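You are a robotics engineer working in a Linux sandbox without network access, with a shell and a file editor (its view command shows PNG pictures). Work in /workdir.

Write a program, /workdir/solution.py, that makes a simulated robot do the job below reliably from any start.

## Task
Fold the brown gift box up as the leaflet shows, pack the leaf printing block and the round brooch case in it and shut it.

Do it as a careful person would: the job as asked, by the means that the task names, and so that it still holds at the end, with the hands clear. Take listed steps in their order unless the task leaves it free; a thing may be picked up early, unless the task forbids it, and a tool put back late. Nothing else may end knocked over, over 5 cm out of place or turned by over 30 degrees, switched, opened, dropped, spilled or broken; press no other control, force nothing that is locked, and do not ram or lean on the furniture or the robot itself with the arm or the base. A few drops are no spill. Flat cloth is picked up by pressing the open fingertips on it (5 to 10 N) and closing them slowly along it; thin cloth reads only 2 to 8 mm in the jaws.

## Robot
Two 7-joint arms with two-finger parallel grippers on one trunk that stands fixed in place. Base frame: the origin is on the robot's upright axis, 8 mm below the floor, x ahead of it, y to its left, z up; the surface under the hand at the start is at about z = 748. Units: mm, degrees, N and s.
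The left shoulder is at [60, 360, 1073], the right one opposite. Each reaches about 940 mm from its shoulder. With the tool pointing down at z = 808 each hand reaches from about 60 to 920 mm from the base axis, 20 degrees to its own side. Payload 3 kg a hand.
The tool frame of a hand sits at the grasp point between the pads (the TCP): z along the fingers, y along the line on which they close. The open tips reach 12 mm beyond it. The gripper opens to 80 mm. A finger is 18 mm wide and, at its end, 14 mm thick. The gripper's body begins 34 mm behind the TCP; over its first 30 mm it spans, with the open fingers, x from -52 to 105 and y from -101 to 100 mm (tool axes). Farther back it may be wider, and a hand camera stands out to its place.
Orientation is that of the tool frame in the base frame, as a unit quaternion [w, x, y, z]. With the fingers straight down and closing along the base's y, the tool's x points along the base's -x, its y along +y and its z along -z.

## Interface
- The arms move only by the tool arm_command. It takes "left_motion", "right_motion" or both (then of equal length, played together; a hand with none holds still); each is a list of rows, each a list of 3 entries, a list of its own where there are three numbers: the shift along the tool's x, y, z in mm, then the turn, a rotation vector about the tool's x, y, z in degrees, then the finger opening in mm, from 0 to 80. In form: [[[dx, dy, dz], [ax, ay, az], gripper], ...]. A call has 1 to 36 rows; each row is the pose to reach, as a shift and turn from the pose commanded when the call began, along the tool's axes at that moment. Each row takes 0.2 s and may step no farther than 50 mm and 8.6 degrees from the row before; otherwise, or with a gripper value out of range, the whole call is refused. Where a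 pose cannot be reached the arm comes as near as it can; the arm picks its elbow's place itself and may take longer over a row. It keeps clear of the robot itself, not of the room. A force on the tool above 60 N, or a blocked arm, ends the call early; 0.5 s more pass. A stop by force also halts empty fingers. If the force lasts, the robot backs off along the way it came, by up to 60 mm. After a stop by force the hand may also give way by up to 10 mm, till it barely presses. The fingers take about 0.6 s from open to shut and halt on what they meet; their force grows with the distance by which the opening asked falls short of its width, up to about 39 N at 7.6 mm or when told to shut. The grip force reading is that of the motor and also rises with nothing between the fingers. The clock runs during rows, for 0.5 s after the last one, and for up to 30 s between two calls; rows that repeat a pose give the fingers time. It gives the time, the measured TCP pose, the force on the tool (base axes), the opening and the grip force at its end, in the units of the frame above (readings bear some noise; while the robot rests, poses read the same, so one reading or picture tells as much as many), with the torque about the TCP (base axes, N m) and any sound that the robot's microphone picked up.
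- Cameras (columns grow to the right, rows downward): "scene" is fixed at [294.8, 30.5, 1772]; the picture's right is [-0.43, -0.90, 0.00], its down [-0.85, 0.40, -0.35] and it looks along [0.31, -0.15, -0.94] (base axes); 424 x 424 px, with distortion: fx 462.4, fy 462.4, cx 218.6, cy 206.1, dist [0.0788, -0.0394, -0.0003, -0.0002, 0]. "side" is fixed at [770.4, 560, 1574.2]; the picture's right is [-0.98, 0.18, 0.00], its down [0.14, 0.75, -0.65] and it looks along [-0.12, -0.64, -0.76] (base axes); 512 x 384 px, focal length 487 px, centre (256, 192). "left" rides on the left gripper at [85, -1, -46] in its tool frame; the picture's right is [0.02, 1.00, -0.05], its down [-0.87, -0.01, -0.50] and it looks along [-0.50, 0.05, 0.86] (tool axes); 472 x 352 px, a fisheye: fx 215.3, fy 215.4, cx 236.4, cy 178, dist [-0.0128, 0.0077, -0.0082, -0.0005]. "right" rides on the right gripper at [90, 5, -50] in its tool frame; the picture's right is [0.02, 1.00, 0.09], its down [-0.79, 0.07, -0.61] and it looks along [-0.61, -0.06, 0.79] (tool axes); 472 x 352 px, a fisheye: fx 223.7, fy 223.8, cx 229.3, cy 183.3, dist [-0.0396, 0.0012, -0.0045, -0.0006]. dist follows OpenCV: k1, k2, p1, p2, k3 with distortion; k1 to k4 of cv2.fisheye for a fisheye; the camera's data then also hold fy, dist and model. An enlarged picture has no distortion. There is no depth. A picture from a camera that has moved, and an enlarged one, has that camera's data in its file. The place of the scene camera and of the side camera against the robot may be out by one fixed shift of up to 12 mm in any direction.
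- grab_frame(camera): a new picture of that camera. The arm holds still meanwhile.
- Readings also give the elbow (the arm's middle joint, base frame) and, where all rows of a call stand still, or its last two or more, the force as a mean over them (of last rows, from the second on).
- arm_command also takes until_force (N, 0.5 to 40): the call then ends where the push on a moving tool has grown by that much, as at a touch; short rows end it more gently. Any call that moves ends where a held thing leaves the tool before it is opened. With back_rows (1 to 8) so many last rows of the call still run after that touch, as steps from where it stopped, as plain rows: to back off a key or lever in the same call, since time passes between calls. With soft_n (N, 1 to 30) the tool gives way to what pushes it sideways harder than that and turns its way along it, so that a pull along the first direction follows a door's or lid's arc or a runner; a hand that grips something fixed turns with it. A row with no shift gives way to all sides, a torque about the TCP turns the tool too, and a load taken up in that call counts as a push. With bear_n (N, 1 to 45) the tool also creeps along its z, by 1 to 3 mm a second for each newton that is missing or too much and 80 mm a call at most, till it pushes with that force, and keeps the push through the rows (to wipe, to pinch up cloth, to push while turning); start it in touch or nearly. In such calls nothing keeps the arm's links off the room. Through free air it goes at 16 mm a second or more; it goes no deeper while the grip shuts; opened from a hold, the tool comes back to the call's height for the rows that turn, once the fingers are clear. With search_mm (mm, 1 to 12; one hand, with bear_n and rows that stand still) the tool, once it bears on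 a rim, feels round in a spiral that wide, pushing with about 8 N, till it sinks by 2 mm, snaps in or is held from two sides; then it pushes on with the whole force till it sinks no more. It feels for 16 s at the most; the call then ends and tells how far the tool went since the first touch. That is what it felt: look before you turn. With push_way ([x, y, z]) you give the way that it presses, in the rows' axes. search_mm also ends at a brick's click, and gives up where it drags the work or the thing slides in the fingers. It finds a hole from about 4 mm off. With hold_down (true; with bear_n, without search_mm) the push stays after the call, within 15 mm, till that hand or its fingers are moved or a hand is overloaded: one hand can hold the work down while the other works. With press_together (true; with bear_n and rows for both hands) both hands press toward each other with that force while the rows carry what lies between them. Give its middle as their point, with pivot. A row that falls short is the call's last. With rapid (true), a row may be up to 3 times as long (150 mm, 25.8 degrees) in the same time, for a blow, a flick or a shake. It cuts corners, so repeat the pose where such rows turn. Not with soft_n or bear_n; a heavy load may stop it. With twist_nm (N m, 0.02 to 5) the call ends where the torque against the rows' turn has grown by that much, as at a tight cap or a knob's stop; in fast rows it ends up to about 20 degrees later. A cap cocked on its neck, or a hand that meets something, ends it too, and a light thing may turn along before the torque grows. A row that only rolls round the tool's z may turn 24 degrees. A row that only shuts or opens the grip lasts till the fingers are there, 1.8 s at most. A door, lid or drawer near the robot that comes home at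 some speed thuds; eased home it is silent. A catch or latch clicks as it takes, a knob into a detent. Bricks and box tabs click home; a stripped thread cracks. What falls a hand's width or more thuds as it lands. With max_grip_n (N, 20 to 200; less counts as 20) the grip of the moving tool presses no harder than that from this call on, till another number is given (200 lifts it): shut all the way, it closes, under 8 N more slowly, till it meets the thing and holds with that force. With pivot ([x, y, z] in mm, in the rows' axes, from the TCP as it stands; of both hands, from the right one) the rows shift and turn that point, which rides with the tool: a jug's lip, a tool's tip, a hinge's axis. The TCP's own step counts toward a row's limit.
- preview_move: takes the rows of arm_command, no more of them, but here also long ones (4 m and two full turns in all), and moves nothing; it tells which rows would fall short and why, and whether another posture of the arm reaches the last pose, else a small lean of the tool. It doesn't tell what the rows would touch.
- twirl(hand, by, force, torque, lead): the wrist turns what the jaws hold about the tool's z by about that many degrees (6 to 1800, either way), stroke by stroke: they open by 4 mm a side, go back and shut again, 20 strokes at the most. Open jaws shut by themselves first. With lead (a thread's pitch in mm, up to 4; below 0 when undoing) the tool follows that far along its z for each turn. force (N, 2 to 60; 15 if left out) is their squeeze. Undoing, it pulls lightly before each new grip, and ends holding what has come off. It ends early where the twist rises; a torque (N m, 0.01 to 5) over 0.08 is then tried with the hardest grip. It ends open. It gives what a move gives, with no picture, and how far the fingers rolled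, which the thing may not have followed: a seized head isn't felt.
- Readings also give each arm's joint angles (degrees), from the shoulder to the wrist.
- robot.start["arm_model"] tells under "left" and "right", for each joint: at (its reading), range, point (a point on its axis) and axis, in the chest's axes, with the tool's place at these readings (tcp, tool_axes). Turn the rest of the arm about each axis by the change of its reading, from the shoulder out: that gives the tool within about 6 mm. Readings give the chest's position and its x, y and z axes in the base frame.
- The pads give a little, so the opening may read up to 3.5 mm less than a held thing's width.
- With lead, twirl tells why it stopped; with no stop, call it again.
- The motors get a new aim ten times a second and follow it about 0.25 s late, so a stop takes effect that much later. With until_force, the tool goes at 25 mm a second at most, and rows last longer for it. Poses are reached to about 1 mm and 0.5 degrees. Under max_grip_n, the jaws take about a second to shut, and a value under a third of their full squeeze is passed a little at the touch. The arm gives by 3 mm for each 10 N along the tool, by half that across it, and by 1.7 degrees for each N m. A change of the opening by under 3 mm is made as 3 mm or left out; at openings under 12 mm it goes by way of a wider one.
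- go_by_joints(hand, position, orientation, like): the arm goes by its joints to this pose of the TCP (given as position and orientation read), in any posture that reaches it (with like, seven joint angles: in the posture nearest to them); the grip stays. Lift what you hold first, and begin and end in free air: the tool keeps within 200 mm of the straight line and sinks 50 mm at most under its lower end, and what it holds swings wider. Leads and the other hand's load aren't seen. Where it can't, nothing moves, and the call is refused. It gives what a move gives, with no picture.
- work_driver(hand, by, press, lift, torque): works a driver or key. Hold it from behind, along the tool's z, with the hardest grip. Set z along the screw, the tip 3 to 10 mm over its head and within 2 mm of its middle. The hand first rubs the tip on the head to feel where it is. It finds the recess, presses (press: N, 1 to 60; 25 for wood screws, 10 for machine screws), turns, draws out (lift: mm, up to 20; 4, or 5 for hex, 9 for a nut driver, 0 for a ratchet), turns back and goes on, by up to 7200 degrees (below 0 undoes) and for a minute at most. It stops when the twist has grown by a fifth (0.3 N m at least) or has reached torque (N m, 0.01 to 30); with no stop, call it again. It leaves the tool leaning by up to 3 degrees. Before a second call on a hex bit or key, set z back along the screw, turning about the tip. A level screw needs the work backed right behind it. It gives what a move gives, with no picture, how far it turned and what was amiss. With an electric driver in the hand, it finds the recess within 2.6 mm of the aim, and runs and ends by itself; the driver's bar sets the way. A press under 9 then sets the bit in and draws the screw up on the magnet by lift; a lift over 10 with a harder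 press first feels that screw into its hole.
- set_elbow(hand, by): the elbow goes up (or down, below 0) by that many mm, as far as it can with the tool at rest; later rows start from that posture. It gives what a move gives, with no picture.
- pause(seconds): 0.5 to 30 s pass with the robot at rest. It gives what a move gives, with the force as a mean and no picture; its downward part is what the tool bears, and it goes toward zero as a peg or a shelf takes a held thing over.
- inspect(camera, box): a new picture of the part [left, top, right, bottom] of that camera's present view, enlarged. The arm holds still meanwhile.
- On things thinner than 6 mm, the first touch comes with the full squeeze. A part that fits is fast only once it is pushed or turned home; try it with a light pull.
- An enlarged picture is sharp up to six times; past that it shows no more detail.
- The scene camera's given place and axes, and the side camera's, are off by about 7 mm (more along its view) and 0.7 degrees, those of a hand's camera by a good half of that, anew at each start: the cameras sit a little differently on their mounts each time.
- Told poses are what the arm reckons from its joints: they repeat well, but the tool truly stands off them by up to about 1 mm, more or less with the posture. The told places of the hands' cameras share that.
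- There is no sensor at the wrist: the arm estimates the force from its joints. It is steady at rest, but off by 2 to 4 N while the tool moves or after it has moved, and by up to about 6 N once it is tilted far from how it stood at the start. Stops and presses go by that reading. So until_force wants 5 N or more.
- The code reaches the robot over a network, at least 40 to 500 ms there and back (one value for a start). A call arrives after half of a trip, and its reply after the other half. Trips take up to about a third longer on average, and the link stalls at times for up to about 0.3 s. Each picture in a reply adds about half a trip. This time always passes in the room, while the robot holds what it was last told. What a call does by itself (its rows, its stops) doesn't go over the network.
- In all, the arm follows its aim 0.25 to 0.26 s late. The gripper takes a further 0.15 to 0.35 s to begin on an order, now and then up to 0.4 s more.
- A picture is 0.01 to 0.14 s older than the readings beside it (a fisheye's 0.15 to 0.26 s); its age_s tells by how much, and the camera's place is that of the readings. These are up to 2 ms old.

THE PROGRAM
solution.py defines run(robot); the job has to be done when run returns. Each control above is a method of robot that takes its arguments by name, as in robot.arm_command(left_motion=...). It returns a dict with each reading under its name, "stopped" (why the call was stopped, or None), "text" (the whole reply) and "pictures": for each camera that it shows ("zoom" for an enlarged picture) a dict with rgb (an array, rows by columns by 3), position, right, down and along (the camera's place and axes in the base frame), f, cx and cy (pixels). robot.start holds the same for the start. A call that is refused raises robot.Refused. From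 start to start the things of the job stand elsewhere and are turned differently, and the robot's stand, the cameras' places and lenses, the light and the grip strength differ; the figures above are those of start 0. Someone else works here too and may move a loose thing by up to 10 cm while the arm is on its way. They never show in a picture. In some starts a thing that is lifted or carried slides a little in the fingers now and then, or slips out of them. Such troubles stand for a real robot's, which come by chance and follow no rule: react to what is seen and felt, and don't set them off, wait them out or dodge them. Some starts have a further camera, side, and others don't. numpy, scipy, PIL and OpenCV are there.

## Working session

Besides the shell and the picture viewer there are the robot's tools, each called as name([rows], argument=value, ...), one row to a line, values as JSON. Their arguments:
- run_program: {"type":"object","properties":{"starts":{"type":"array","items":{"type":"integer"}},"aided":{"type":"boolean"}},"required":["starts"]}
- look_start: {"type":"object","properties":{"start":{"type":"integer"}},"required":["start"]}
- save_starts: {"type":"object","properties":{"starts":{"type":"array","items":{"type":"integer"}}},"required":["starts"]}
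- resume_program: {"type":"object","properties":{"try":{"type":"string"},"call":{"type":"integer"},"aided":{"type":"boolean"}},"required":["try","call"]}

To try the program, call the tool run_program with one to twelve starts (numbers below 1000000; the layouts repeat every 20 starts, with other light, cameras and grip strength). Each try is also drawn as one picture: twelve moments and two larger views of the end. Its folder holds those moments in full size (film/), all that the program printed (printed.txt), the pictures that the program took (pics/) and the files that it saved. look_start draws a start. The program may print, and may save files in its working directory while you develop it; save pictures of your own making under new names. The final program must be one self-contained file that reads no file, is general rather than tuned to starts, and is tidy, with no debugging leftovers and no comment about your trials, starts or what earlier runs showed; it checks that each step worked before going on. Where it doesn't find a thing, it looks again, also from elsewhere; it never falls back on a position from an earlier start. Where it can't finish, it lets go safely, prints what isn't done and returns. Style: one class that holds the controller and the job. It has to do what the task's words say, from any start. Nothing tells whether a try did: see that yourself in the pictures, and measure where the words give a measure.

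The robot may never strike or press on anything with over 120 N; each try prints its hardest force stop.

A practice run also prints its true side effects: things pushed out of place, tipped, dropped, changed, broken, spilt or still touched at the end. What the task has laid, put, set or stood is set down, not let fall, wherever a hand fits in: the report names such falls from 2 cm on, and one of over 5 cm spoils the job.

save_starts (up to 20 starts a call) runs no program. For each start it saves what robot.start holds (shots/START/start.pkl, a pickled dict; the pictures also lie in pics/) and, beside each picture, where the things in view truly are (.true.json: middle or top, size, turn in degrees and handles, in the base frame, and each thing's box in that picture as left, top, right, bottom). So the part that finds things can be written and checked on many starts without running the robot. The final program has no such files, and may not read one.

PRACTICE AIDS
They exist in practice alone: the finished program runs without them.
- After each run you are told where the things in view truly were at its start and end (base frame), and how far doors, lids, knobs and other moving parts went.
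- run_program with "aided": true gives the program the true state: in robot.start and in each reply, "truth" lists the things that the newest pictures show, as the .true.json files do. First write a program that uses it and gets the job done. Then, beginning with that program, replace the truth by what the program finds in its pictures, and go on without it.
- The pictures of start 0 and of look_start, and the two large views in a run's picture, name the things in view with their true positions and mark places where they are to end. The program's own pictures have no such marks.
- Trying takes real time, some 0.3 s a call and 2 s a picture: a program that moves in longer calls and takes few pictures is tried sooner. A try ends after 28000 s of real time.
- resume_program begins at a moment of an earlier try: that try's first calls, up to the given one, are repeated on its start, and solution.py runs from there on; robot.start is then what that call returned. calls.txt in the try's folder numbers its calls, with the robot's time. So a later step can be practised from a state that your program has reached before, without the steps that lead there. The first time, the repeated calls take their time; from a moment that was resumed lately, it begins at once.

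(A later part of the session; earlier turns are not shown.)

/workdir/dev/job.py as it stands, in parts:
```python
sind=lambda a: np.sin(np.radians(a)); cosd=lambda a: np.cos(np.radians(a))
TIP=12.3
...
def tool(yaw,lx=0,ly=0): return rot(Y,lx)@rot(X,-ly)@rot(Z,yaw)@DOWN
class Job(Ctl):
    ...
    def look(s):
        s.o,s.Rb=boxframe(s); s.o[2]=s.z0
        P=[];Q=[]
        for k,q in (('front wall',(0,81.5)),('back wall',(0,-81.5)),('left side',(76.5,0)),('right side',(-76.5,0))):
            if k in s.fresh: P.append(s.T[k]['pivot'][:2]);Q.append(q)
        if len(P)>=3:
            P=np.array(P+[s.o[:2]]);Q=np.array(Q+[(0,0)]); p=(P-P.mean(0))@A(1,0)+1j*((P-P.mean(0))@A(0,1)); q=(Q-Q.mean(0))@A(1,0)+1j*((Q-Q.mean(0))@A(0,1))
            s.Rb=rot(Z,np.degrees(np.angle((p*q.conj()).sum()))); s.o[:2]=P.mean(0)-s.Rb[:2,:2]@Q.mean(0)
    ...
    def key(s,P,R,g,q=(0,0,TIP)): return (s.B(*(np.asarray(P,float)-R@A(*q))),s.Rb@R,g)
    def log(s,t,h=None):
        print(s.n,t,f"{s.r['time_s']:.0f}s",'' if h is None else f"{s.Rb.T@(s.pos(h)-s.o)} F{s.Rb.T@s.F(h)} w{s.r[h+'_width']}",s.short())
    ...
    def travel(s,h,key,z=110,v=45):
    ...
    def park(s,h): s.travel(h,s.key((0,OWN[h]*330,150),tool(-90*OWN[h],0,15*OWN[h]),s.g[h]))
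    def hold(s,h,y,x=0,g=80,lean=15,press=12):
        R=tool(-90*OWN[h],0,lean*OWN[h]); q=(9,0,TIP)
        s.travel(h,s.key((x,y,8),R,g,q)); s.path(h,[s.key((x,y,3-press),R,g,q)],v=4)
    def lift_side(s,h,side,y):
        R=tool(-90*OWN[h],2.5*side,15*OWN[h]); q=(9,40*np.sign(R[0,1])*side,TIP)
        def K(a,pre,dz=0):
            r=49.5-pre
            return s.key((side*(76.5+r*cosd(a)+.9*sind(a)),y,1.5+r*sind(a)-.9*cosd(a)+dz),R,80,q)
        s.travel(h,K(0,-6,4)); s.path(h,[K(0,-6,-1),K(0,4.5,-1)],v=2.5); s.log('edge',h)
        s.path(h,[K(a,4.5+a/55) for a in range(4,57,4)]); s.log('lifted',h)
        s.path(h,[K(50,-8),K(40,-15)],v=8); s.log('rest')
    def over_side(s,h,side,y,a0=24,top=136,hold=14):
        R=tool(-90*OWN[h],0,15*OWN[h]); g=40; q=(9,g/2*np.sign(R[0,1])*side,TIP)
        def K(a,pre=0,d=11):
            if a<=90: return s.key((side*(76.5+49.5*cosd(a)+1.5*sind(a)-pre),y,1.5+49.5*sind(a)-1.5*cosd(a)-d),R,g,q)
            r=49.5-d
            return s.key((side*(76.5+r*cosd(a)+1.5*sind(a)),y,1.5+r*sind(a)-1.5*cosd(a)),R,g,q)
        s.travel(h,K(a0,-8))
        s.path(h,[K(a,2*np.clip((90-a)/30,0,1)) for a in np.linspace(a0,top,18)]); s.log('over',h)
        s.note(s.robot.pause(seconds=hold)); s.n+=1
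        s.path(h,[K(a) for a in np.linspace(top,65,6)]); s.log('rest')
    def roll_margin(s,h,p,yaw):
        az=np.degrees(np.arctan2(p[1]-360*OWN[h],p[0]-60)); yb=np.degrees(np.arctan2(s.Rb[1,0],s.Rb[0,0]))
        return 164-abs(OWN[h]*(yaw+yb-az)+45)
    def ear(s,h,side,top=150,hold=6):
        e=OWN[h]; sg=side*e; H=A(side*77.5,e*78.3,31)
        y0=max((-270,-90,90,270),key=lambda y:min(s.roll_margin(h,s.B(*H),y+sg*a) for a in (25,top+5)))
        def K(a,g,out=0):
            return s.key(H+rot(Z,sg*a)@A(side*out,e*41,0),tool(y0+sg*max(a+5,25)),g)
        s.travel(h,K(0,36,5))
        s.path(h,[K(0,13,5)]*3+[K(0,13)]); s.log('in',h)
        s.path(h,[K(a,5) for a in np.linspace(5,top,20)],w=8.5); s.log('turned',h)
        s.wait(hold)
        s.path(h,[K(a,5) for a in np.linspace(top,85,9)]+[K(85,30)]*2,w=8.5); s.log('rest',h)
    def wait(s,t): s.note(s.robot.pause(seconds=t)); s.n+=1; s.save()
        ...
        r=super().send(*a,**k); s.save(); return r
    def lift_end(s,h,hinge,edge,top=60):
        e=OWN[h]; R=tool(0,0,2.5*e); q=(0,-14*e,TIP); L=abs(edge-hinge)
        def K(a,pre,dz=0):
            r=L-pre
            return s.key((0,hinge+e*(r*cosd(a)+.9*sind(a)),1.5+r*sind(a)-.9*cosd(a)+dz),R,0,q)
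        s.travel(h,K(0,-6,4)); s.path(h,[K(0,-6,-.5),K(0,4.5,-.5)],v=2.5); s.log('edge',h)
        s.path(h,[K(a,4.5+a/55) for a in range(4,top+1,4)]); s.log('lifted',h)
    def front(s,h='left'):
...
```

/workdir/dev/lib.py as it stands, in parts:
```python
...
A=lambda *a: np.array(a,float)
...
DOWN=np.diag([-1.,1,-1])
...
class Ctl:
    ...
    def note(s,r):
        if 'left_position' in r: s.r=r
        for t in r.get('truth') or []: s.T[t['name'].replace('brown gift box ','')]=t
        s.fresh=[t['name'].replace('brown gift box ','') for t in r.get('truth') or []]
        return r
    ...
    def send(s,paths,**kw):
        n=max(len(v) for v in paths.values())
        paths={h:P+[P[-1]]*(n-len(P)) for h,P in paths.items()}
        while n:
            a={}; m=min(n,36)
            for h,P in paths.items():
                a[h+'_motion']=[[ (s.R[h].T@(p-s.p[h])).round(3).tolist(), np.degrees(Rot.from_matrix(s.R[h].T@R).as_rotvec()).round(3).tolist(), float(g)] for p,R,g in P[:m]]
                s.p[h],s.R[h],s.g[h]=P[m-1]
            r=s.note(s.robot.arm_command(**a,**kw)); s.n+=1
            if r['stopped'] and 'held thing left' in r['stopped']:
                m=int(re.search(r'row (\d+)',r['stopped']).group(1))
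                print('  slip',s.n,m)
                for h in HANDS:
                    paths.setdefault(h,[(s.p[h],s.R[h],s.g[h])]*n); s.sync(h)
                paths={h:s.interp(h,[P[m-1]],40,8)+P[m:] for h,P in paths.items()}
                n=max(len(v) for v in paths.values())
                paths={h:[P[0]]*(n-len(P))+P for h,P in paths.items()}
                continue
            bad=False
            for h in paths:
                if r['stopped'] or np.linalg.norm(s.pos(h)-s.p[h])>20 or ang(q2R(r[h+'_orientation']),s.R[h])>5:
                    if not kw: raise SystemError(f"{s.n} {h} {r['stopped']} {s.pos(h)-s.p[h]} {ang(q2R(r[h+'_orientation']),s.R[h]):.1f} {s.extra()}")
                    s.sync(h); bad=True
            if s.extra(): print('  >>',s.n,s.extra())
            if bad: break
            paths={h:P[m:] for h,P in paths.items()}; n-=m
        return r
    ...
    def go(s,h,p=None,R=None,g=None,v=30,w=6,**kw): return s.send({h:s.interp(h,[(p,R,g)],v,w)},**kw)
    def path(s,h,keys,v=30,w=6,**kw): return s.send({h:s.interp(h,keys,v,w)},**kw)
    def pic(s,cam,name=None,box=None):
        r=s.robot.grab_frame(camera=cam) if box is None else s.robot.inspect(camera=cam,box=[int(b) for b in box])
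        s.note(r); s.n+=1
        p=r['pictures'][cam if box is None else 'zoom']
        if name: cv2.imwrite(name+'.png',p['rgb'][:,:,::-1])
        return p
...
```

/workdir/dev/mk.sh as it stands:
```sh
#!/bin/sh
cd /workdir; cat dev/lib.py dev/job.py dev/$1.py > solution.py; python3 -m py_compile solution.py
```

resume_program(try="017_start4", call=65, aided=true)

```text
start 4: the program ran to its end; ended at 231 s after 12 calls; force stops 0; side effects: gift box front is still touched; gift box inner is still touched; gift box flap is still touched; gift box right dust is still touched; picture: runs/019_start4/film.png
truly, at the start (base frame, mm): brown gift box middle [436.0, -230.0, 736.0], turned -172.0 degrees; leaf printing block middle [464.0, 168.0, 755.0], turned -127.0 degrees; brown gift box inside top [436.0, -232.0, 737.0], turned -172.0 degrees; round brooch case middle [418.0, 233.0, 755.0], turned 130.0 degrees; brown gift box left side middle [536.0, -216.0, 736.0], turned to -0.0 degrees (shut 90.0, open 0.0); brown gift box left back ear middle [551.0, -320.0, 736.0], turned to 0.0 degrees (shut 90.0, open 0.0); gift box leaflet middle [773.0, -202.0, 867.0], turned -98.0 degrees; brown gift box back wall middle [451.0, -335.0, 736.0], turned to -0.0 degrees (shut 90.0, open 0.0); brown gift box left front ear middle [520.0, -109.0, 736.0], turned to -0.0 degrees (shut 90.0, open 0.0); goods board middle [431.0, 209.0, 741.0], turned -151.0 degrees; brown gift box front wall middle [420.0, -125.0, 736.0], turned to -0.0 degrees (shut 90.0, open 0.0); brown gift box left lid wing middle [556.0, -425.0, 736.0], turned to 0.0 degrees (shut 90.0, open 0.0); brown gift box wall top middle [416.0, -98.0, 736.0], turned to -0.0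 degrees (shut 90.0, open 0.0); brown gift box right side middle [336.0, -245.0, 736.0], turned to -0.0 degrees (shut 90.0, open 0.0); brown gift box lid middle [466.0, -435.0, 736.0], turned to 0.0 degrees (shut 90.0, open 0.0); brown gift box right back ear middle [351.0, -350.0, 736.0], turned to 0.0 degrees (shut 90.0, open 0.0)
truly, at the end (base frame, mm): brown gift box middle [330.0, 63.0, 843.0], turned 108.0 degrees; leaf printing block middle [464.0, 168.0, 755.0], turned -127.0 degrees; brown gift box inside top [328.0, 63.0, 844.0], turned 108.0 degrees; round brooch case middle [418.0, 233.0, 755.0], turned 130.0 degrees; brown gift box inner wall middle [373.0, 93.0, 894.0], turned to 104.8 degrees (shut 90.0, open 0.0); brown gift box front wall middle [392.0, 98.0, 891.0], turned to 88.0 degrees (shut 90.0, open 0.0); brown gift box wall top middle [380.0, 101.0, 915.0], turned to 42.8 degrees (shut 90.0, open 0.0); brown gift box right front ear middle [373.0, 141.0, 878.0], turned to 89.4 degrees (shut 90.0, open 0.0); brown gift box right side middle [297.0, 138.0, 845.0], turned to 87.1 degrees (shut 90.0, open 0.0); brown gift box left side middle [344.0, -4.0, 887.0], turned to 87.1 degrees (shut 90.0, open 0.0); brown gift box right back ear middle [234.0, 82.0, 829.0], turned to 85.9 degrees (shut 90.0, open 0.0); brown gift box left back ear middle [265.0, -9.0, 856.0], turned to 87.1 degrees (shut 90.0, open 0.0); brown gift box back wall middle [237.0, 23.0, 811.0], turned to 1.7 degrees (shut 90.0, open 0.0); goods board middle [431.0, 209.0, 741.0], turned -151.0 degrees; brown gift box lid middle [146.0, -14.0, 785.0], turned to 1.9 degrees (shut 90.0, open 0.0); brown gift box right lid wing middle [116.0, 67.0, 760.0], turned to 0.4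 degrees (shut 90.0, open 0.0)
truly, parts that move: brown gift box left side turns from 90 (shut) to 0 (open) degrees: -0 at the start, -0 to 88 on the way, 87.1 at the end; brown gift box left back ear turns from 90 (shut) to 0 (open) degrees: 0 at the start, 0 to 87.3 on the way, 87.1 at the end; brown gift box back wall turns from 90 (shut) to 0 (open) degrees: -0 at the start, -1.3 to 1.7 on the way, 1.7 at the end; brown gift box left front ear turns from 90 (shut) to 0 (open) degrees: -0 at the start, -0 to -0 on the way, -0 at the end; brown gift box front wall turns from 90 (shut) to 0 (open) degrees: -0 at the start, -0 to 90.6 on the way, 88 at the end; brown gift box left lid wing turns from 90 (shut) to 0 (open) degrees: 0 at the start, 0 to 0.1 on the way, 0.1 at the end; brown gift box wall top turns from 90 (shut) to 0 (open) degrees: -0 at the start, -0 to 62.1 on the way, 42.8 at the end; brown gift box right side turns from 90 (shut) to 0 (open) degrees: -0 at the start, -0 to 88 on the way, 87.1 at the end
66 open 213s [-0.8 77.3 23.6] F[-1.9 -1.6  3.6] w16.3 Ls=88 Rs=88 Rfe=90 Lbe=87 Rbe=86 fw=90 wt=51 iw=122 [434,-231,736,-171,t0]
67 pinch 214s [-0.3 77.4 22.4] F[-0.6  1.8  0.7] w10.6 wt=56
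6.5
68 down 215s [-0.3 77.5 22.2] F[-2.3  4.8  8.2] w10.6 wt=57 iw=120
6.0
69 down 216s [-0.2 77.7 21.4] F[-3.2 10.1 16. ] w10.6 wt=58
6.1
70 down 218s [-0.1 77.6 21.2] F[-3.7  9.9 23.4] w10.6 iw=119
6.8
71 down 219s [ 0.1 77.4 20.7] F[-5.6 13.2 31.4] w11.0 wt=62 iw=115 [435,-231,736,-171,t0]
9.0
72 open 221s [-0.3 77.2 24.5] F[-0.7 -2.4 -1.8] w30.8 fw=89 wt=57 iw=107 bw=1 [435,-231,737,-171,t1]
74 up 226s [ 0.3 77.3 92.4] F[ 0.3  2.  -2.4] w30.4 wt=46 iw=105 bw=-1 [433,-221,798,-171,t4]
  slip 75 7
76 end 230s  fw=88 wt=43 bw=2 lid=2 [330,63,843,108,t24]
```

```bash
cd /workdir && cat > dev/e7.py <<'E'
def run(robot):
    j=Job(robot,resume=(17,65)); h='left'
    def K(z,g,y=78): return j.key((0,y,z),tool(0),g)
    j.path(h,[K(18,16)]*3+[K(10,16)],v=4); j.log('open',h)
    j.path(h,[K(10,9.5)]*3); j.log('pinch',h); print(j.r[h+'_finger_force'])
    for z in (2,-4,-8,-12,-15):
        j.path(h,[K(z,9.5,78+(10-z)*.2)],v=2); j.log('down',h); print(j.r[h+'_finger_force'])
    j.wait(8); j.log('wait',h)
    j.path(h,[K(10,9.5)],v=4); j.log('rel',h)
    j.path(h,[K(10,30)]*3,v=4); j.log('open',h)
E
dev/mk.sh e7
```

```text
(no output)
```

resume_program(try="017_start4", call=65, aided=true)

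```text
start 4: the program crashed; ended at 221 s after 7 calls; force stops 0; side effects: gift box front is still touched; gift box inner is still touched; gift box back is still touched; gift box roll is still touched; picture: runs/020_start4/film.png
truly, at the start (base frame, mm): brown gift box middle [436.0, -230.0, 736.0], turned -172.0 degrees; leaf printing block middle [464.0, 168.0, 755.0], turned -127.0 degrees; brown gift box inside top [436.0, -232.0, 737.0], turned -172.0 degrees; round brooch case middle [418.0, 233.0, 755.0], turned 130.0 degrees; brown gift box left side middle [536.0, -216.0, 736.0], turned to -0.0 degrees (shut 90.0, open 0.0); brown gift box left back ear middle [551.0, -320.0, 736.0], turned to 0.0 degrees (shut 90.0, open 0.0); gift box leaflet middle [773.0, -202.0, 867.0], turned -98.0 degrees; brown gift box back wall middle [451.0, -335.0, 736.0], turned to -0.0 degrees (shut 90.0, open 0.0); brown gift box left front ear middle [520.0, -109.0, 736.0], turned to -0.0 degrees (shut 90.0, open 0.0); goods board middle [431.0, 209.0, 741.0], turned -151.0 degrees; brown gift box front wall middle [420.0, -125.0, 736.0], turned to -0.0 degrees (shut 90.0, open 0.0); brown gift box left lid wing middle [556.0, -425.0, 736.0], turned to 0.0 degrees (shut 90.0, open 0.0); brown gift box wall top middle [416.0, -98.0, 736.0], turned to -0.0 degrees (shut 90.0, open 0.0); brown gift box right side middle [336.0, -245.0, 736.0], turned to -0.0 degrees (shut 90.0, open 0.0); brown gift box lid middle [466.0, -435.0, 736.0], turned to 0.0 degrees (shut 90.0, open 0.0); brown gift box right back ear middle [351.0, -350.0, 736.0], turned to 0.0 degrees (shut 90.0, open 0.0)
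truly, at the end (base frame, mm): brown gift box middle [435.0, -231.0, 736.0], turned -171.0 degrees; leaf printing block middle [464.0, 168.0, 755.0], turned -127.0 degrees; brown gift box inside top [435.0, -232.0, 737.0], turned -171.0 degrees; round brooch case middle [418.0, 233.0, 755.0], turned 130.0 degrees; brown gift box front wall middle [422.0, -150.0, 761.0], turned to 89.9 degrees (shut 90.0, open 0.0); brown gift box inner wall middle [424.0, -157.0, 763.0], turned to 108.4 degrees (shut 90.0, open 0.0); brown gift box back wall middle [452.0, -336.0, 736.0], turned to -0.0 degrees (shut 90.0, open 0.0); brown gift box wall top middle [423.0, -153.0, 786.0], turned to 69.5 degrees (shut 90.0, open 0.0); brown gift box right front ear middle [375.0, -161.0, 761.0], turned to 89.6 degrees (shut 90.0, open 0.0); brown gift box right back ear middle [398.0, -318.0, 761.0], turned to 85.9 degrees (shut 90.0, open 0.0); brown gift box left back ear middle [497.0, -301.0, 761.0], turned to 87.3 degrees (shut 90.0, open 0.0); brown gift box lid middle [467.0, -435.0, 736.0], turned to 0.2 degrees (shut 90.0, open 0.0); brown gift box right side middle [359.0, -243.0, 761.0], turned to 88.3 degrees (shut 90.0, open 0.0); brown gift box left side middle [511.0, -219.0, 761.0], turned to 88.3 degrees (shut 90.0, open 0.0); brown gift box right lid wing middle [378.0, -453.0, 736.0], turned to 0.2 degrees (shut 90.0, open 0.0); brown gift box left lid wing middle [558.0, -424.0, 736.0], turned to 0.1 degrees (shut 90.0, open 0.0)
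truly, parts that move: brown gift box left side turns from 90 (shut) to 0 (open) degrees: -0 at the start, -0 to 88.3 on the way, 88.3 at the end; brown gift box left back ear turns from 90 (shut) to 0 (open) degrees: 0 at the start, 0 to 87.3 on the way, 87.3 at the end; brown gift box back wall turns from 90 (shut) to 0 (open) degrees: -0 at the start, -0 to -0 on the way, -0 at the end; brown gift box left front ear turns from 90 (shut) to 0 (open) degrees: -0 at the start, -0 to -0 on the way, -0 at the end; brown gift box front wall turns from 90 (shut) to 0 (open) degrees: -0 at the start, -0 to 90.6 on the way, 89.9 at the end; brown gift box left lid wing turns from 90 (shut) to 0 (open) degrees: 0 at the start, 0 to 0.1 on the way, 0.1 at the end; brown gift box wall top turns from 90 (shut) to 0 (open) degrees: -0 at the start, -0 to 69.5 on the way, 69.5 at the end; brown gift box right side turns from 90 (shut) to 0 (open) degrees: -0 at the start, -0 to 88.3 on the way, 88.3 at the end
66 open 213s [-1.  78.  23.8] F[-1.2 -2.3  3.6] w16.3 Ls=88 Rs=88 Rfe=90 Lbe=87 Rbe=86 fw=90 wt=52 iw=121 [434,-231,736,-171,t0]
67 pinch 214s [-0.5 77.9 22.3] F[ 0.3 -4.1  0.2] w9.9 wt=57
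3.9
  slip 68 5
69 down 217s [ 0.2 78.2 21.1] F[-0.9  4.2 15.2] w9.9 wt=60 iw=119 [435,-231,736,-171,t0]
3.7
70 down 219s [ 0.4 78.1 20.7] F[-2.7  5.6 26.4] w10.3 wt=63 iw=115
5.1
71 down 220s [ 0.2 78.  20.4] F[-4.9  6.2 32.6] w10.6 wt=68 iw=111
5.9
Traceback (most recent call last):
  File "solution.py", line 210, in run
    j.path(h,[K(z,9.5,78+(10-z)*.2)],v=2); j.log('down',h); print(j.r[h+'_finger_force'])
    ~~~~~~^^^^^^^^^^^^^^^^^^^^^^^^^^^^^^^
  File "solution.py", line 68, in path
    def path(s,h,keys,v=30,w=6,**kw): return s.send({h:s.interp(h,keys,v,w)},**kw)
                                             ~~~~~~^^^^^^^^^^^^^^^^^^^^^^^^^^^^^^^
  File "solution.py", line 177, in send
    r=super().send(*a,**k); s.save(); return r
  File "solution.py", line 50, in send
    if not kw: raise SystemError(f"{s.n} {h} {r['stopped']} {s.pos(h)-s.p[h]} {ang(q2R(r[h+'_orientation']),s.R[h]):.1f} {s.extra()}")
               ^^^^^^^^^^^^^^^^^^^^^^^^^^^^^^^^^^^^^^^^^^^^^^^^^^^^^^^^^^^^^^^^^^^^^^^^^^^^^^^^^^^^^^^^^^^^^^^^^^^^^^^^^^^^^^^^^^^^^^^
SystemError: 72 left None [ 1.  -4.4 19.8] 0.8
```

```bash
cd /workdir && sed -i 's/s.p\[h\])>20 or/s.p[h])>30 or/' dev/lib.py && cat > dev/e7.py <<'E'
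def run(robot):
    j=Job(robot,resume=(17,65)); h='left'
    def K(z,L,y=73,g=17): return j.key((0,y,z),tool(0,0,L),g,(0,-g/2,TIP))
    j.path(h,[K(18,0,71)]*3+[K(11,0)],v=4); j.log('open',h)
    for z,L,y in ((4,-2,75),(-1,-4,76),(-5,-6,77),(-8,-8,78),(-10,-10,78)):
        j.path(h,[K(z,L,y)],v=2); j.log('down',h)
    j.wait(5); j.log('wait',h)
    j.path(h,[K(10,0)],v=4); j.log('rel',h)
    j.path(h,[K(10,0,63,30)]*3,v=4); j.log('open',h)
E
dev/mk.sh e7
```

```text
(no output)
```

resume_program(try="017_start4", call=65, aided=true)

```text
start 4: the program ran to its end; ended at 227 s after 9 calls; force stops 0; side effects: gift box back is still touched; picture: runs/021_start4/film.png
truly, at the start (base frame, mm): brown gift box middle [436.0, -230.0, 736.0], turned -172.0 degrees; leaf printing block middle [464.0, 168.0, 755.0], turned -127.0 degrees; brown gift box inside top [436.0, -232.0, 737.0], turned -172.0 degrees; round brooch case middle [418.0, 233.0, 755.0], turned 130.0 degrees; brown gift box left side middle [536.0, -216.0, 736.0], turned to -0.0 degrees (shut 90.0, open 0.0); brown gift box left back ear middle [551.0, -320.0, 736.0], turned to 0.0 degrees (shut 90.0, open 0.0); gift box leaflet middle [773.0, -202.0, 867.0], turned -98.0 degrees; brown gift box back wall middle [451.0, -335.0, 736.0], turned to -0.0 degrees (shut 90.0, open 0.0); brown gift box left front ear middle [520.0, -109.0, 736.0], turned to -0.0 degrees (shut 90.0, open 0.0); goods board middle [431.0, 209.0, 741.0], turned -151.0 degrees; brown gift box front wall middle [420.0, -125.0, 736.0], turned to -0.0 degrees (shut 90.0, open 0.0); brown gift box left lid wing middle [556.0, -425.0, 736.0], turned to 0.0 degrees (shut 90.0, open 0.0); brown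 gift box wall top middle [416.0, -98.0, 736.0], turned to -0.0 degrees (shut 90.0, open 0.0); brown gift box right side middle [336.0, -245.0, 736.0], turned to -0.0 degrees (shut 90.0, open 0.0); brown gift box lid middle [466.0, -435.0, 736.0], turned to 0.0 degrees (shut 90.0, open 0.0); brown gift box right back ear middle [351.0, -350.0, 736.0], turned to 0.0 degrees (shut 90.0, open 0.0)
truly, at the end (base frame, mm): brown gift box middle [435.0, -231.0, 736.0], turned -171.0 degrees; leaf printing block middle [464.0, 168.0, 755.0], turned -127.0 degrees; brown gift box inside top [435.0, -232.0, 737.0], turned -171.0 degrees; round brooch case middle [418.0, 233.0, 755.0], turned 130.0 degrees; brown gift box front wall middle [422.0, -150.0, 761.0], turned to 89.4 degrees (shut 90.0, open 0.0); brown gift box inner wall middle [423.0, -157.0, 761.0], turned to 88.6 degrees (shut 90.0, open 0.0); brown gift box back wall middle [451.0, -336.0, 736.0], turned to -0.0 degrees (shut 90.0, open 0.0); brown gift box wall top middle [422.0, -153.0, 785.0], turned to 90.6 degrees (shut 90.0, open 0.0); brown gift box right front ear middle [375.0, -161.0, 761.0], turned to 89.6 degrees (shut 90.0, open 0.0); brown gift box right back ear middle [398.0, -318.0, 761.0], turned to 85.9 degrees (shut 90.0, open 0.0); brown gift box left back ear middle [496.0, -302.0, 761.0], turned to 87.3 degrees (shut 90.0, open 0.0); brown gift box lid middle [467.0, -436.0, 736.0], turned to 0.2 degrees (shut 90.0, open 0.0); brown gift box right side middle [359.0, -243.0, 761.0], turned to 89.6 degrees (shut 90.0, open 0.0); brown gift box left side middle [510.0, -219.0, 761.0], turned to 89.6 degrees (shut 90.0, open 0.0); brown gift box right lid wing middle [378.0, -453.0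, 736.0], turned to 0.2 degrees (shut 90.0, open 0.0); brown gift box left lid wing middle [557.0, -424.0, 736.0], turned to 0.1 degrees (shut 90.0, open 0.0)
truly, parts that move: brown gift box left side turns from 90 (shut) to 0 (open) degrees: -0 at the start, -0 to 89.6 on the way, 89.6 at the end; brown gift box left back ear turns from 90 (shut) to 0 (open) degrees: 0 at the start, 0 to 87.3 on the way, 87.3 at the end; brown gift box back wall turns from 90 (shut) to 0 (open) degrees: -0 at the start, -0 to 1.7 on the way, -0 at the end; brown gift box left front ear turns from 90 (shut) to 0 (open) degrees: -0 at the start, -0 to -0 on the way, -0 at the end; brown gift box front wall turns from 90 (shut) to 0 (open) degrees: -0 at the start, -0 to 90.6 on the way, 89.4 at the end; brown gift box left lid wing turns from 90 (shut) to 0 (open) degrees: 0 at the start, 0 to 0.1 on the way, 0.1 at the end; brown gift box wall top turns from 90 (shut) to 0 (open) degrees: -0 at the start, -0 to 92.4 on the way, 90.6 at the end; brown gift box right side turns from 90 (shut) to 0 (open) degrees: -0 at the start, -0 to 89.6 on the way, 89.6 at the end
66 open 213s [-1.2 80.3 25.4] F[-1.4 -2.6  4.1] w17.5 Ls=88 Rs=88 Rfe=90 Lbe=87 Rbe=86 fw=90 wt=54 iw=122 [434,-231,736,-171,t0]
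67 down 214s [-0.9 80.7 21.4] F[-0.2 -4.7  7.5] w17.5 wt=56
68 down 215s [-0.8 81.2 20.9] F[-1.6  2.8 21.2] w17.1 wt=63 iw=116
69 down 216s [-1.  81.3 20.1] F[-5.1  4.2 23.7] w17.5 wt=72 iw=108
  >> 70 heard: click, click
70 down 218s [-0.9 81.5 19.4] F[-5.   5.1 27.6] w17.9 Ls=89 Rs=89 wt=80 iw=101
71 down 218s [-0.7 81.  18.9] F[-5.3  8.1 32.1] w17.5 wt=84 iw=97
72 wait 224s [-0.5 81.  18.1] F[-4.6  6.6 29.9] w17.5 wt=92 iw=88 [435,-231,736,-171,t0]
73 rel 226s [-1.1 81.6 22.7] F[-1.1  0.4 -1.9] w17.5 fw=90 wt=91 bw=2 [435,-231,738,-171,t2]
74 open 227s [-0.3 78.9 22.1] F[ 1.   0.7 -0.1] w30.4 bw=-0 [435,-231,736,-171,t0]
```

```bash
cd /workdir
python3 - <<'E'
s=open('dev/job.py').read()
s=s.replace("def lift_side(s,h,side,y):","def lift_side(s,h,side,y,H=76.5,L=49.5):").replace("r=49.5-pre\n            return s.key((side*(76.5+","r=L-pre\n            return s.key((side*(H+")
a=s.index("    def over_side"); b=s.index("    def roll_margin")
t=s[a:b].replace("76.5","H").replace("49.5","L").replace("hold=14):","hold=14,H=76.5,L=49.5,d=11):").replace("pre=0,d=11","pre=0").replace("s.note(s.robot.pause(seconds=hold)); s.n+=1","s.wait(hold)")
s=s[:a]+t+s[b:]
s+='''    def over_flap(s,h='right',top=170,hold=14,L=40,d=9):
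        R=tool(90,0,-15); q=(-9,0,TIP)
        def K(a,pre=0):
            if a<=90: return s.key((0,-(283.7+L*cosd(a)+1.5*sind(a)-pre),max(6.5,1.5+L*sind(a)-1.5*cosd(a)-d)),R,30,q)
            r=L-d
            return s.key((0,-(283.7+r*cosd(a)+1.5*sind(a)),1.5+r*sind(a)-1.5*cosd(a)),R,30,q)
        s.travel(h,K(20,-14))
        s.path(h,[K(a,2*np.clip((90-a)/30,0,1)) for a in np.linspace(20,top,22)]); s.log('over',h)
        s.wait(hold)
        s.path(h,[K(a) for a in np.linspace(top,75,7)]); s.log('rest')
'''
open('dev/job.py','w').write(s)
E
cat > dev/e8.py <<'E'
def run(robot):
    j=Job(robot,resume=(21,74))
    j.park('right'); j.look()
    j.hold('left',-138,g=70); j.look()
    for side in (1,-1):
        j.lift_side('right',side,-255,72,38)
        j.over_side('right',side,-255,top=140,H=72,L=38,d=9)
    j.lift_end('right',-283.7,-323.7)
    j.go('right',j.p['right']+j.Rb@A(0,-20,0))
    j.over_flap()
    j.park('right'); j.log('end')
    j.pic('side','b',[150,100,450,350])
E
dev/mk.sh e8
```

```text
(no output)
```

resume_program(try="021_start4", call=74, aided=true)

```text
start 4: the program ran to its end; ended at 340 s after 29 calls; force stops 0; side effects: gift box lid is still touched; picture: runs/022_start4/film.png
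truly, at the start (base frame, mm): brown gift box middle [436.0, -230.0, 736.0], turned -172.0 degrees; leaf printing block middle [464.0, 168.0, 755.0], turned -127.0 degrees; brown gift box inside top [436.0, -232.0, 737.0], turned -172.0 degrees; round brooch case middle [418.0, 233.0, 755.0], turned 130.0 degrees; brown gift box left side middle [536.0, -216.0, 736.0], turned to -0.0 degrees (shut 90.0, open 0.0); brown gift box left back ear middle [551.0, -320.0, 736.0], turned to 0.0 degrees (shut 90.0, open 0.0); gift box leaflet middle [773.0, -202.0, 867.0], turned -98.0 degrees; brown gift box back wall middle [451.0, -335.0, 736.0], turned to -0.0 degrees (shut 90.0, open 0.0); brown gift box left front ear middle [520.0, -109.0, 736.0], turned to -0.0 degrees (shut 90.0, open 0.0); goods board middle [431.0, 209.0, 741.0], turned -151.0 degrees; brown gift box front wall middle [420.0, -125.0, 736.0], turned to -0.0 degrees (shut 90.0, open 0.0); brown gift box left lid wing middle [556.0, -425.0, 736.0], turned to 0.0 degrees (shut 90.0, open 0.0); brown gift box wall top middle [416.0, -98.0, 736.0], turned to -0.0 degrees (shut 90.0, open 0.0); brown gift box right side middle [336.0, -245.0, 736.0], turned to -0.0 degrees (shut 90.0, open 0.0); brown gift box lid middle [466.0, -435.0, 736.0], turned to 0.0 degrees (shut 90.0, open 0.0); brown gift box right back ear middle [351.0, -350.0, 736.0], turned to 0.0 degrees (shut 90.0, open 0.0)
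truly, at the end (base frame, mm): brown gift box middle [437.0, -232.0, 736.0], turned -170.0 degrees; leaf printing block middle [464.0, 168.0, 755.0], turned -127.0 degrees; brown gift box inside top [437.0, -234.0, 738.0], turned -170.0 degrees; round brooch case middle [418.0, 233.0, 755.0], turned 130.0 degrees; brown gift box back wall middle [454.0, -337.0, 736.0], turned to -0.0 degrees (shut 90.0, open 0.0); brown gift box lid middle [471.0, -436.0, 736.0], turned to 0.0 degrees (shut 90.0, open 0.0); brown gift box right back ear middle [401.0, -320.0, 761.0], turned to 85.8 degrees (shut 90.0, open 0.0); brown gift box left back ear middle [498.0, -302.0, 761.0], turned to 87.3 degrees (shut 90.0, open 0.0); brown gift box right lid wing middle [397.0, -452.0, 754.0], turned to 76.7 degrees (shut 90.0, open 0.0); brown gift box left lid wing middle [546.0, -427.0, 755.0], turned to 79.4 degrees (shut 90.0, open 0.0); brown gift box lid flap middle [483.0, -507.0, 755.0], turned to 103.5 degrees (shut 90.0, open 0.0); brown gift box right side middle [361.0, -245.0, 761.0], turned to 89.5 degrees (shut 90.0, open 0.0); brown gift box left side middle [512.0, -219.0, 761.0], turned to 89.5 degrees (shut 90.0, open 0.0); brown gift box inner wall middle [424.0, -159.0, 761.0], turned to 88.7 degrees (shut 90.0, open 0.0); brown gift box wall top middle [423.0, -155.0, 785.0], turned to 90.5 degrees (shut 90.0, open 0.0); brown gift box front wall middle [423.0, -151.0, 761.0], turned to 89.4 degrees (shut 90.0, open 0.0)
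truly, parts that move: brown gift box left side turns from 90 (shut) to 0 (open) degrees: -0 at the start, -0 to 89.6 on the way, 89.5 at the end; brown gift box left back ear turns from 90 (shut) to 0 (open) degrees: 0 at the start, 0 to 87.3 on the way, 87.3 at the end; brown gift box back wall turns from 90 (shut) to 0 (open) degrees: -0 at the start, -0.1 to 1.7 on the way, -0 at the end; brown gift box left front ear turns from 90 (shut) to 0 (open) degrees: -0 at the start, -0 to -0 on the way, -0 at the end; brown gift box front wall turns from 90 (shut) to 0 (open) degrees: -0 at the start, -0 to 90.6 on the way, 89.4 at the end; brown gift box left lid wing turns from 90 (shut) to 0 (open) degrees: 0 at the start, 0 to 133.6 on the way, 79.4 at the end; brown gift box wall top turns from 90 (shut) to 0 (open) degrees: -0 at the start, -0 to 92.4 on the way, 90.5 at the end; brown gift box right side turns from 90 (shut) to 0 (open) degrees: -0 at the start, -0 to 89.6 on the way, 89.5 at the end
79 edge 240s [  72.  -250.5   17.3] F[15.6 -4.   0.8] w80.2 Ls=90 Rs=90 Lbe=87 Rbe=86 fw=89 wt=91 iw=89 Lw=2 [436,-231,736,-172,t0]
80 lifted 244s [  56.  -251.7   47.8] F[ 9.5 -4.   7.8] w80.2 Lw=51 [437,-232,736,-172,t0]
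81 rest 245s  Lw=22
83 over 251s [  31.6 -249.4   37.3] F[0.7 1.3 5.3] w40.3 Lw=132
85 rest 268s  Lw=80
87 edge 272s [ -74.1 -249.7   16. ] F[-21.1   0.7   9.8] w80.2 
88 lifted 276s [ -56.8 -251.1   43.7] F[-14.3  -5.5   5.3] w80.2 Rw=42 [436,-232,736,-170,t0]
89 rest 277s  Rw=16
91 over 284s [ -31.1 -248.9   36.6] F[-3.1  1.3  4.9] w40.3 Rw=129
93 rest 300s  Rw=77
95 edge 307s [  -0.1 -339.7   13.2] F[ -1.8 -12.7   4.5] w0.0 
96 lifted 311s [  -0.6 -321.9   45.6] F[ -1.7 -12.3   9.8] w0.0 fl=55
99 over 321s [   0.2 -266.2   19.2] F[-0.9 -2.5  7.4] w30.0 fl=172 [437,-232,736,-170,t0]
101 rest 337s  fl=104
102 end 339s
```

```bash
cd /workdir && cat >> dev/job.py <<'E'
    def hold_top(s,h='left',lean=35,press=9):
        R=tool(-90,0,lean)
        s.travel(h,s.key((0,83,57),R,80,(1,0,TIP))); s.path(h,[s.key((0,83,52-press),R,80,(1,0,TIP))],v=4); s.log('top',h)
    def shut(s,h='right'):
        D=lambda a:A(0,-cosd(a),sind(a)); N=lambda a:D(a-90)
        def lid(bw,dr,d): return A(0,-81.5,1.5)+49*D(bw)+d*D(dr)+1.5*N(dr)
        def KA(P,L,g,outer=True): return s.key(P,tool(0,0,-L),g,(0,g/2+14*outer,TIP))
        def KB(P,L,g): return s.key(P,tool(0,0,-L),g,(0,-g/2,TIP))
        s.lift_end(h,-130.5,-285.2,top=68,pre=3,grow=0,step=2)
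        for ks in ([(15,85,140,10,40),(45,105,125,20,80)],[(60,120,100,40,80),(70,128,90,52,80)]):
            s.path(h,[KA(lid(bw,dr,d),L,g) for bw,dr,d,L,g in ks],v=8,w=4); s.log('push',h)
        s.pic('side','a',[150,80,400,300])
        for L in (54,44,34,28,22,16,8):
            s.path(h,[KB(A(0,-83,41),L,80)],v=4,w=2); s.log('roll',h)
        s.pic('side','b',[150,80,400,300])
E
python3 - <<'E'
s=open('/workdir/dev/job.py').read()
s=s.replace("def lift_end(s,h,hinge,edge,top=60):","def lift_end(s,h,hinge,edge,top=60,pre=4.5,grow=1/55,step=4):").replace("K(0,4.5,-.5)","K(0,pre,-.5)").replace("[K(a,4.5+a/55) for a in range(4,top+1,4)]","[K(a,pre+a*grow) for a in range(step,top+1,step)]")
open('/workdir/dev/job.py','w').write(s)
E
cat > dev/e9.py <<'E'
def run(robot):
    j=Job(robot,resume=(22,102))
    j.hold_top(); j.look()
    j.shut()
    j.go('right',j.p['right']+A(0,-5,60),v=10); j.log('free')
    j.park('left')
    j.park('right'); j.wait(5); j.log('end')
    j.pic('side','c',[150,80,400,300])
E
dev/mk.sh e9
```

```text
(no output)
```

resume_program(try="022_start4", call=102, aided=true)

```text
start 4: the program ran to its end; ended at 390 s after 21 calls; force stops 0; side effects: none; picture: runs/023_start4/film.png
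truly, at the start (base frame, mm): brown gift box middle [436.0, -230.0, 736.0], turned -172.0 degrees; leaf printing block middle [464.0, 168.0, 755.0], turned -127.0 degrees; brown gift box inside top [436.0, -232.0, 737.0], turned -172.0 degrees; round brooch case middle [418.0, 233.0, 755.0], turned 130.0 degrees; brown gift box left side middle [536.0, -216.0, 736.0], turned to -0.0 degrees (shut 90.0, open 0.0); brown gift box left back ear middle [551.0, -320.0, 736.0], turned to 0.0 degrees (shut 90.0, open 0.0); gift box leaflet middle [773.0, -202.0, 867.0], turned -98.0 degrees; brown gift box back wall middle [451.0, -335.0, 736.0], turned to -0.0 degrees (shut 90.0, open 0.0); brown gift box left front ear middle [520.0, -109.0, 736.0], turned to -0.0 degrees (shut 90.0, open 0.0); goods board middle [431.0, 209.0, 741.0], turned -151.0 degrees; brown gift box front wall middle [420.0, -125.0, 736.0], turned to -0.0 degrees (shut 90.0, open 0.0); brown gift box left lid wing middle [556.0, -425.0, 736.0], turned to 0.0 degrees (shut 90.0, open 0.0); brown gift box wall top middle [416.0, -98.0, 736.0], turned to -0.0 degrees (shut 90.0, open 0.0); brown gift box right side middle [336.0, -245.0, 736.0], turned to -0.0 degrees (shut 90.0, open 0.0); brown gift box lid middle [466.0, -435.0, 736.0], turned to 0.0 degrees (shut 90.0, open 0.0); brown gift box right back ear middle [351.0, -350.0, 736.0], turned to 0.0 degrees (shut 90.0, open 0.0)
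truly, at the end (base frame, mm): brown gift box middle [437.0, -231.0, 736.0], turned -170.0 degrees; leaf printing block middle [464.0, 168.0, 755.0], turned -127.0 degrees; brown gift box inside top [437.0, -233.0, 737.0], turned -170.0 degrees; goods board middle [431.0, 209.0, 741.0], turned -151.0 degrees; brown gift box lid middle [459.0, -359.0, 822.0], turned to 79.2 degrees (shut 90.0, open 0.0); brown gift box lid flap middle [456.0, -341.0, 893.0], turned to 103.3 degrees (shut 90.0, open 0.0); brown gift box right lid wing middle [371.0, -381.0, 825.0], turned to -18.7 degrees (shut 90.0, open 0.0); brown gift box left lid wing middle [549.0, -350.0, 825.0], turned to -17.4 degrees (shut 90.0, open 0.0); brown gift box back wall middle [455.0, -335.0, 740.0], turned to 10.5 degrees (shut 90.0, open 0.0); brown gift box wall top middle [424.0, -154.0, 786.0], turned to 73.4 degrees (shut 90.0, open 0.0); brown gift box front wall middle [423.0, -151.0, 761.0], turned to 89.7 degrees (shut 90.0, open 0.0); brown gift box inner wall middle [424.0, -157.0, 763.0], turned to 105.4 degrees (shut 90.0, open 0.0); brown gift box right front ear middle [376.0, -162.0, 761.0], turned to 90.0 degrees (shut 90.0, open 0.0); brown gift box right back ear middle [400.0, -311.0, 761.0], turned to 102.0 degrees (shut 90.0, open 0.0); brown gift box left back ear middle [499.0, -294.0, 761.0], turned to 102.0 degrees (shut 90.0, open 0.0); brown gift box left side middle [513.0, -218.0, 761.0], turned to 88.2 degrees (shut 90.0, open 0.0)
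truly, parts that move: brown gift box left side turns from 90 (shut) to 0 (open) degrees: -0 at the start, -0 to 89.6 on the way, 88.2 at the end; brown gift box left back ear turns from 90 (shut) to 0 (open) degrees: 0 at the start, 0 to 172 on the way, 102 at the end; brown gift box back wall turns from 90 (shut) to 0 (open) degrees: -0 at the start, -0.1 to 26.1 on the way, 10.5 at the end; brown gift box left front ear turns from 90 (shut) to 0 (open) degrees: -0 at the start, -0 to -0 on the way, -0 at the end; brown gift box front wall turns from 90 (shut) to 0 (open) degrees: -0 at the start, -0 to 90.5 on the way, 89.7 at the end; brown gift box left lid wing turns from 90 (shut) to 0 (open) degrees: 0 at the start, -76.6 to 133.6 on the way, -17.4 at the end; brown gift box wall top turns from 90 (shut) to 0 (open) degrees: -0 at the start, -0 to 90.6 on the way, 73.4 at the end; brown gift box right side turns from 90 (shut) to 0 (open) degrees: -0 at the start, -0 to 89.6 on the way, 88 at the end
104 top 344s [-0.2 88.4 61.1] F[-2.5  1.2 15.8] w80.2 Ls=90 Rs=90 Rfe=90 Lbe=87 Rbe=86 fw=90 wt=90 iw=89 Lw=79 Rw=77 fl=104 [436,-232,736,-170,t0]
106 edge 350s [  -0.1 -299.9   12.7] F[-0.9 -5.6  5.7] w0.0 
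107 lifted 357s [   0.1 -204.2  153.5] F[-2.1 -2.5  5.1] w0.0 lid=67 [437,-232,736,-170,t0]
108 push 360s [   0.6 -142.3  150.4] F[-1.3 -7.   4. ] w79.4 bw=14 lid=92 [437,-232,737,-170,t1]
109 push 362s [  0.3 -88.1  83.3] F[ 0.1 -2.9  2.4] w79.8 bw=6 lid=122 Lw=60 Rw=60 [437,-232,736,-170,t0]
111 roll 364s [  0.7 -83.9  81.9] F[ -4.4 -25.8   8.6] w80.2 bw=7 lid=126 Lw=47 Rw=47
112 roll 366s [  0.9 -74.3  79.1] F[ -2.2 -21.3   8.4] w80.2 bw=11 lid=127 Lw=30 Rw=30
113 roll 368s [  0.8 -65.6  77.3] F[ -1.1 -16.7  13.7] w79.0 Lbe=99 Rbe=99 bw=14 lid=130 Lw=-13 Rw=-13 [437,-231,736,-170,t0]
114 roll 370s [  1.2 -61.7  76.7] F[ -2.3 -16.9  20.6] w79.0 Lbe=132 Rbe=132 bw=18 Lw=-42 Rw=-41
115 roll 371s [  1.2 -55.6  73.4] F[ -2.3 -10.3  19.2] w79.8 Lbe=163 Rbe=163 bw=22 lid=131 Lw=-66 Rw=-66
116 roll 372s [  1.3 -50.4  69.7] F[-2.8 -5.1 19.8] w80.2 Lbe=172 Rbe=172 wt=88 iw=92 bw=24 lid=134 Lw=-75 Rw=-74
117 roll 374s [  1.4 -47.9  71.5] F[-5.5 -9.2 43.5] w79.8 Ls=88 Rs=88 wt=78 iw=101 bw=25 Lw=-77 Rw=-76
119 free 376s  wt=73 iw=105 Lw=-71 Rw=-71
122 end 390s  Lbe=102 Rbe=102 bw=10 lid=79 Lw=-17 Rw=-19
```

```bash
cd /workdir
python3 - <<'E'
s=open('/workdir/dev/job.py').read()
s=s[:s.index("    def shut(")]+'''    def shut(s,h='right'):
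        def KB(y,z,L,g=80): return s.key((0,y,z),tool(0,0,-L),g,(0,-g/2,TIP))
        s.travel(h,KB(-440,8,0))
        for ks in ([(-340,10,5)],[(-270,12,15)],[(-200,16,35)],[(-140,22,52)],[(-110,33,58)],[(-83,41,58)]):
            s.path(h,[KB(*k) for k in ks],v=8,w=4); s.log('push',h)
        s.pic('side','a',[150,80,400,300])
        for L in (50,42,34,28,22,16,10,7):
            s.path(h,[KB(-83,41,L)],v=4,w=2); s.log('roll',h)
        s.pic('side','b',[150,80,400,300])
'''
open('/workdir/dev/job.py','w').write(s)
E
cat > dev/e9.py <<'E'
def run(robot):
    j=Job(robot,resume=(23,107))
    j.go('right',j.p['right']+j.Rb@A(0,-100,-20),v=10); j.log('rest')
    j.shut()
    j.go('right',j.p['right']+A(0,-10,60),v=10); j.log('free')
    j.park('left')
    j.park('right'); j.wait(5); j.log('end')
    j.pic('side','c',[150,80,400,300])
E
dev/mk.sh e9
```

```text
(no output)
```

resume_program(try="023_start4", call=107, aided=true)

```text
start 4: the program crashed; ended at 365 s after 3 calls; force stops 0; side effects: gift box front is still touched; gift box roll is still touched; gift box lid is still touched; gift box flap is still touched; picture: runs/024_start4/film.png
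truly, at the start (base frame, mm): brown gift box middle [436.0, -230.0, 736.0], turned -172.0 degrees; leaf printing block middle [464.0, 168.0, 755.0], turned -127.0 degrees; brown gift box inside top [436.0, -232.0, 737.0], turned -172.0 degrees; round brooch case middle [418.0, 233.0, 755.0], turned 130.0 degrees; brown gift box left side middle [536.0, -216.0, 736.0], turned to -0.0 degrees (shut 90.0, open 0.0); brown gift box left back ear middle [551.0, -320.0, 736.0], turned to 0.0 degrees (shut 90.0, open 0.0); gift box leaflet middle [773.0, -202.0, 867.0], turned -98.0 degrees; brown gift box back wall middle [451.0, -335.0, 736.0], turned to -0.0 degrees (shut 90.0, open 0.0); brown gift box left front ear middle [520.0, -109.0, 736.0], turned to -0.0 degrees (shut 90.0, open 0.0); goods board middle [431.0, 209.0, 741.0], turned -151.0 degrees; brown gift box front wall middle [420.0, -125.0, 736.0], turned to -0.0 degrees (shut 90.0, open 0.0); brown gift box left lid wing middle [556.0, -425.0, 736.0], turned to 0.0 degrees (shut 90.0, open 0.0); brown gift box wall top middle [416.0, -98.0, 736.0], turned to -0.0 degrees (shut 90.0, open 0.0); brown gift box right side middle [336.0, -245.0, 736.0], turned to -0.0 degrees (shut 90.0, open 0.0); brown gift box lid middle [466.0, -435.0, 736.0], turned to 0.0 degrees (shut 90.0, open 0.0); brown gift box right back ear middle [351.0, -350.0, 736.0], turned to 0.0 degrees (shut 90.0, open 0.0)
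truly, at the end (base frame, mm): brown gift box middle [437.0, -232.0, 736.0], turned -170.0 degrees; brown gift box inside top [437.0, -234.0, 737.0], turned -170.0 degrees; brown gift box wall top middle [424.0, -156.0, 785.0], turned to 90.4 degrees (shut 90.0, open 0.0); brown gift box front wall middle [423.0, -152.0, 761.0], turned to 90.5 degrees (shut 90.0, open 0.0); brown gift box lid flap middle [474.0, -453.0, 837.0], turned to 144.3 degrees (shut 90.0, open 0.0); brown gift box right side middle [361.0, -245.0, 761.0], turned to 89.5 degrees (shut 90.0, open 0.0); brown gift box left side middle [512.0, -219.0, 761.0], turned to 89.5 degrees (shut 90.0, open 0.0); brown gift box lid middle [468.0, -417.0, 788.0], turned to 42.5 degrees (shut 90.0, open 0.0); brown gift box left lid wing middle [541.0, -394.0, 803.0], turned to 79.4 degrees (shut 90.0, open 0.0); brown gift box right lid wing middle [391.0, -420.0, 803.0], turned to 76.7 degrees (shut 90.0, open 0.0); brown gift box left back ear middle [498.0, -302.0, 761.0], turned to 87.3 degrees (shut 90.0, open 0.0); brown gift box right back ear middle [401.0, -319.0, 761.0], turned to 85.8 degrees (shut 90.0, open 0.0); brown gift box back wall middle [454.0, -337.0, 736.0], turned to -0.1 degrees (shut 90.0, open 0.0); gift box leaflet middle [773.0, -202.0, 867.0], turned -98.0 degrees; goods board middle [431.0, 209.0, 741.0], turned -151.0 degrees
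truly, parts that move: brown gift box left side turns from 90 (shut) to 0 (open) degrees: -0 at the start, -0 to 89.5 on the way, 89.5 at the end; brown gift box left back ear turns from 90 (shut) to 0 (open) degrees: 0 at the start, 0 to 87.3 on the way, 87.3 at the end; brown gift box back wall turns from 90 (shut) to 0 (open) degrees: -0 at the start, -0.1 to -0 on the way, -0.1 at the end; brown gift box left front ear turns from 90 (shut) to 0 (open) degrees: -0 at the start, -0 to -0 on the way, -0 at the end; brown gift box front wall turns from 90 (shut) to 0 (open) degrees: -0 at the start, -0 to 90.5 on the way, 90.5 at the end; brown gift box left lid wing turns from 90 (shut) to 0 (open) degrees: 0 at the start, 0 to 79.4 on the way, 79.4 at the end; brown gift box wall top turns from 90 (shut) to 0 (open) degrees: -0 at the start, -0 to 90.4 on the way, 90.4 at the end; brown gift box right side turns from 90 (shut) to 0 (open) degrees: -0 at the start, -0 to 89.5 on the way, 89.5 at the end
108 rest 360s  Ls=90 Rs=90 Lbe=87 Rbe=86 fw=90 iw=89 lid=24 Lw=79 Rw=77 fl=104 [437,-232,736,-170,t0]
Traceback (most recent call last):
  File "solution.py", line 229, in run
    j.shut()
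    ~~~~~~^^
  File "solution.py", line 221, in shut
    s.path(h,[KB(*k) for k in ks],v=8,w=4); s.log('push',h)
    ~~~~~~^^^^^^^^^^^^^^^^^^^^^^^^^^^^^^^^
  File "solution.py", line 68, in path
    def path(s,h,keys,v=30,w=6,**kw): return s.send({h:s.interp(h,keys,v,w)},**kw)
                                             ~~~~~~^^^^^^^^^^^^^^^^^^^^^^^^^^^^^^^
  File "solution.py", line 177, in send
    r=super().send(*a,**k); s.save(); return r
  File "solution.py", line 50, in send
    if not kw: raise SystemError(f"{s.n} {h} {r['stopped']} {s.pos(h)-s.p[h]} {ang(q2R(r[h+'_orientation']),s.R[h]):.1f} {s.extra()}")
               ^^^^^^^^^^^^^^^^^^^^^^^^^^^^^^^^^^^^^^^^^^^^^^^^^^^^^^^^^^^^^^^^^^^^^^^^^^^^^^^^^^^^^^^^^^^^^^^^^^^^^^^^^^^^^^^^^^^^^^^
SystemError: 110 right None [  6.8 -31.   22.4] 5.4
```

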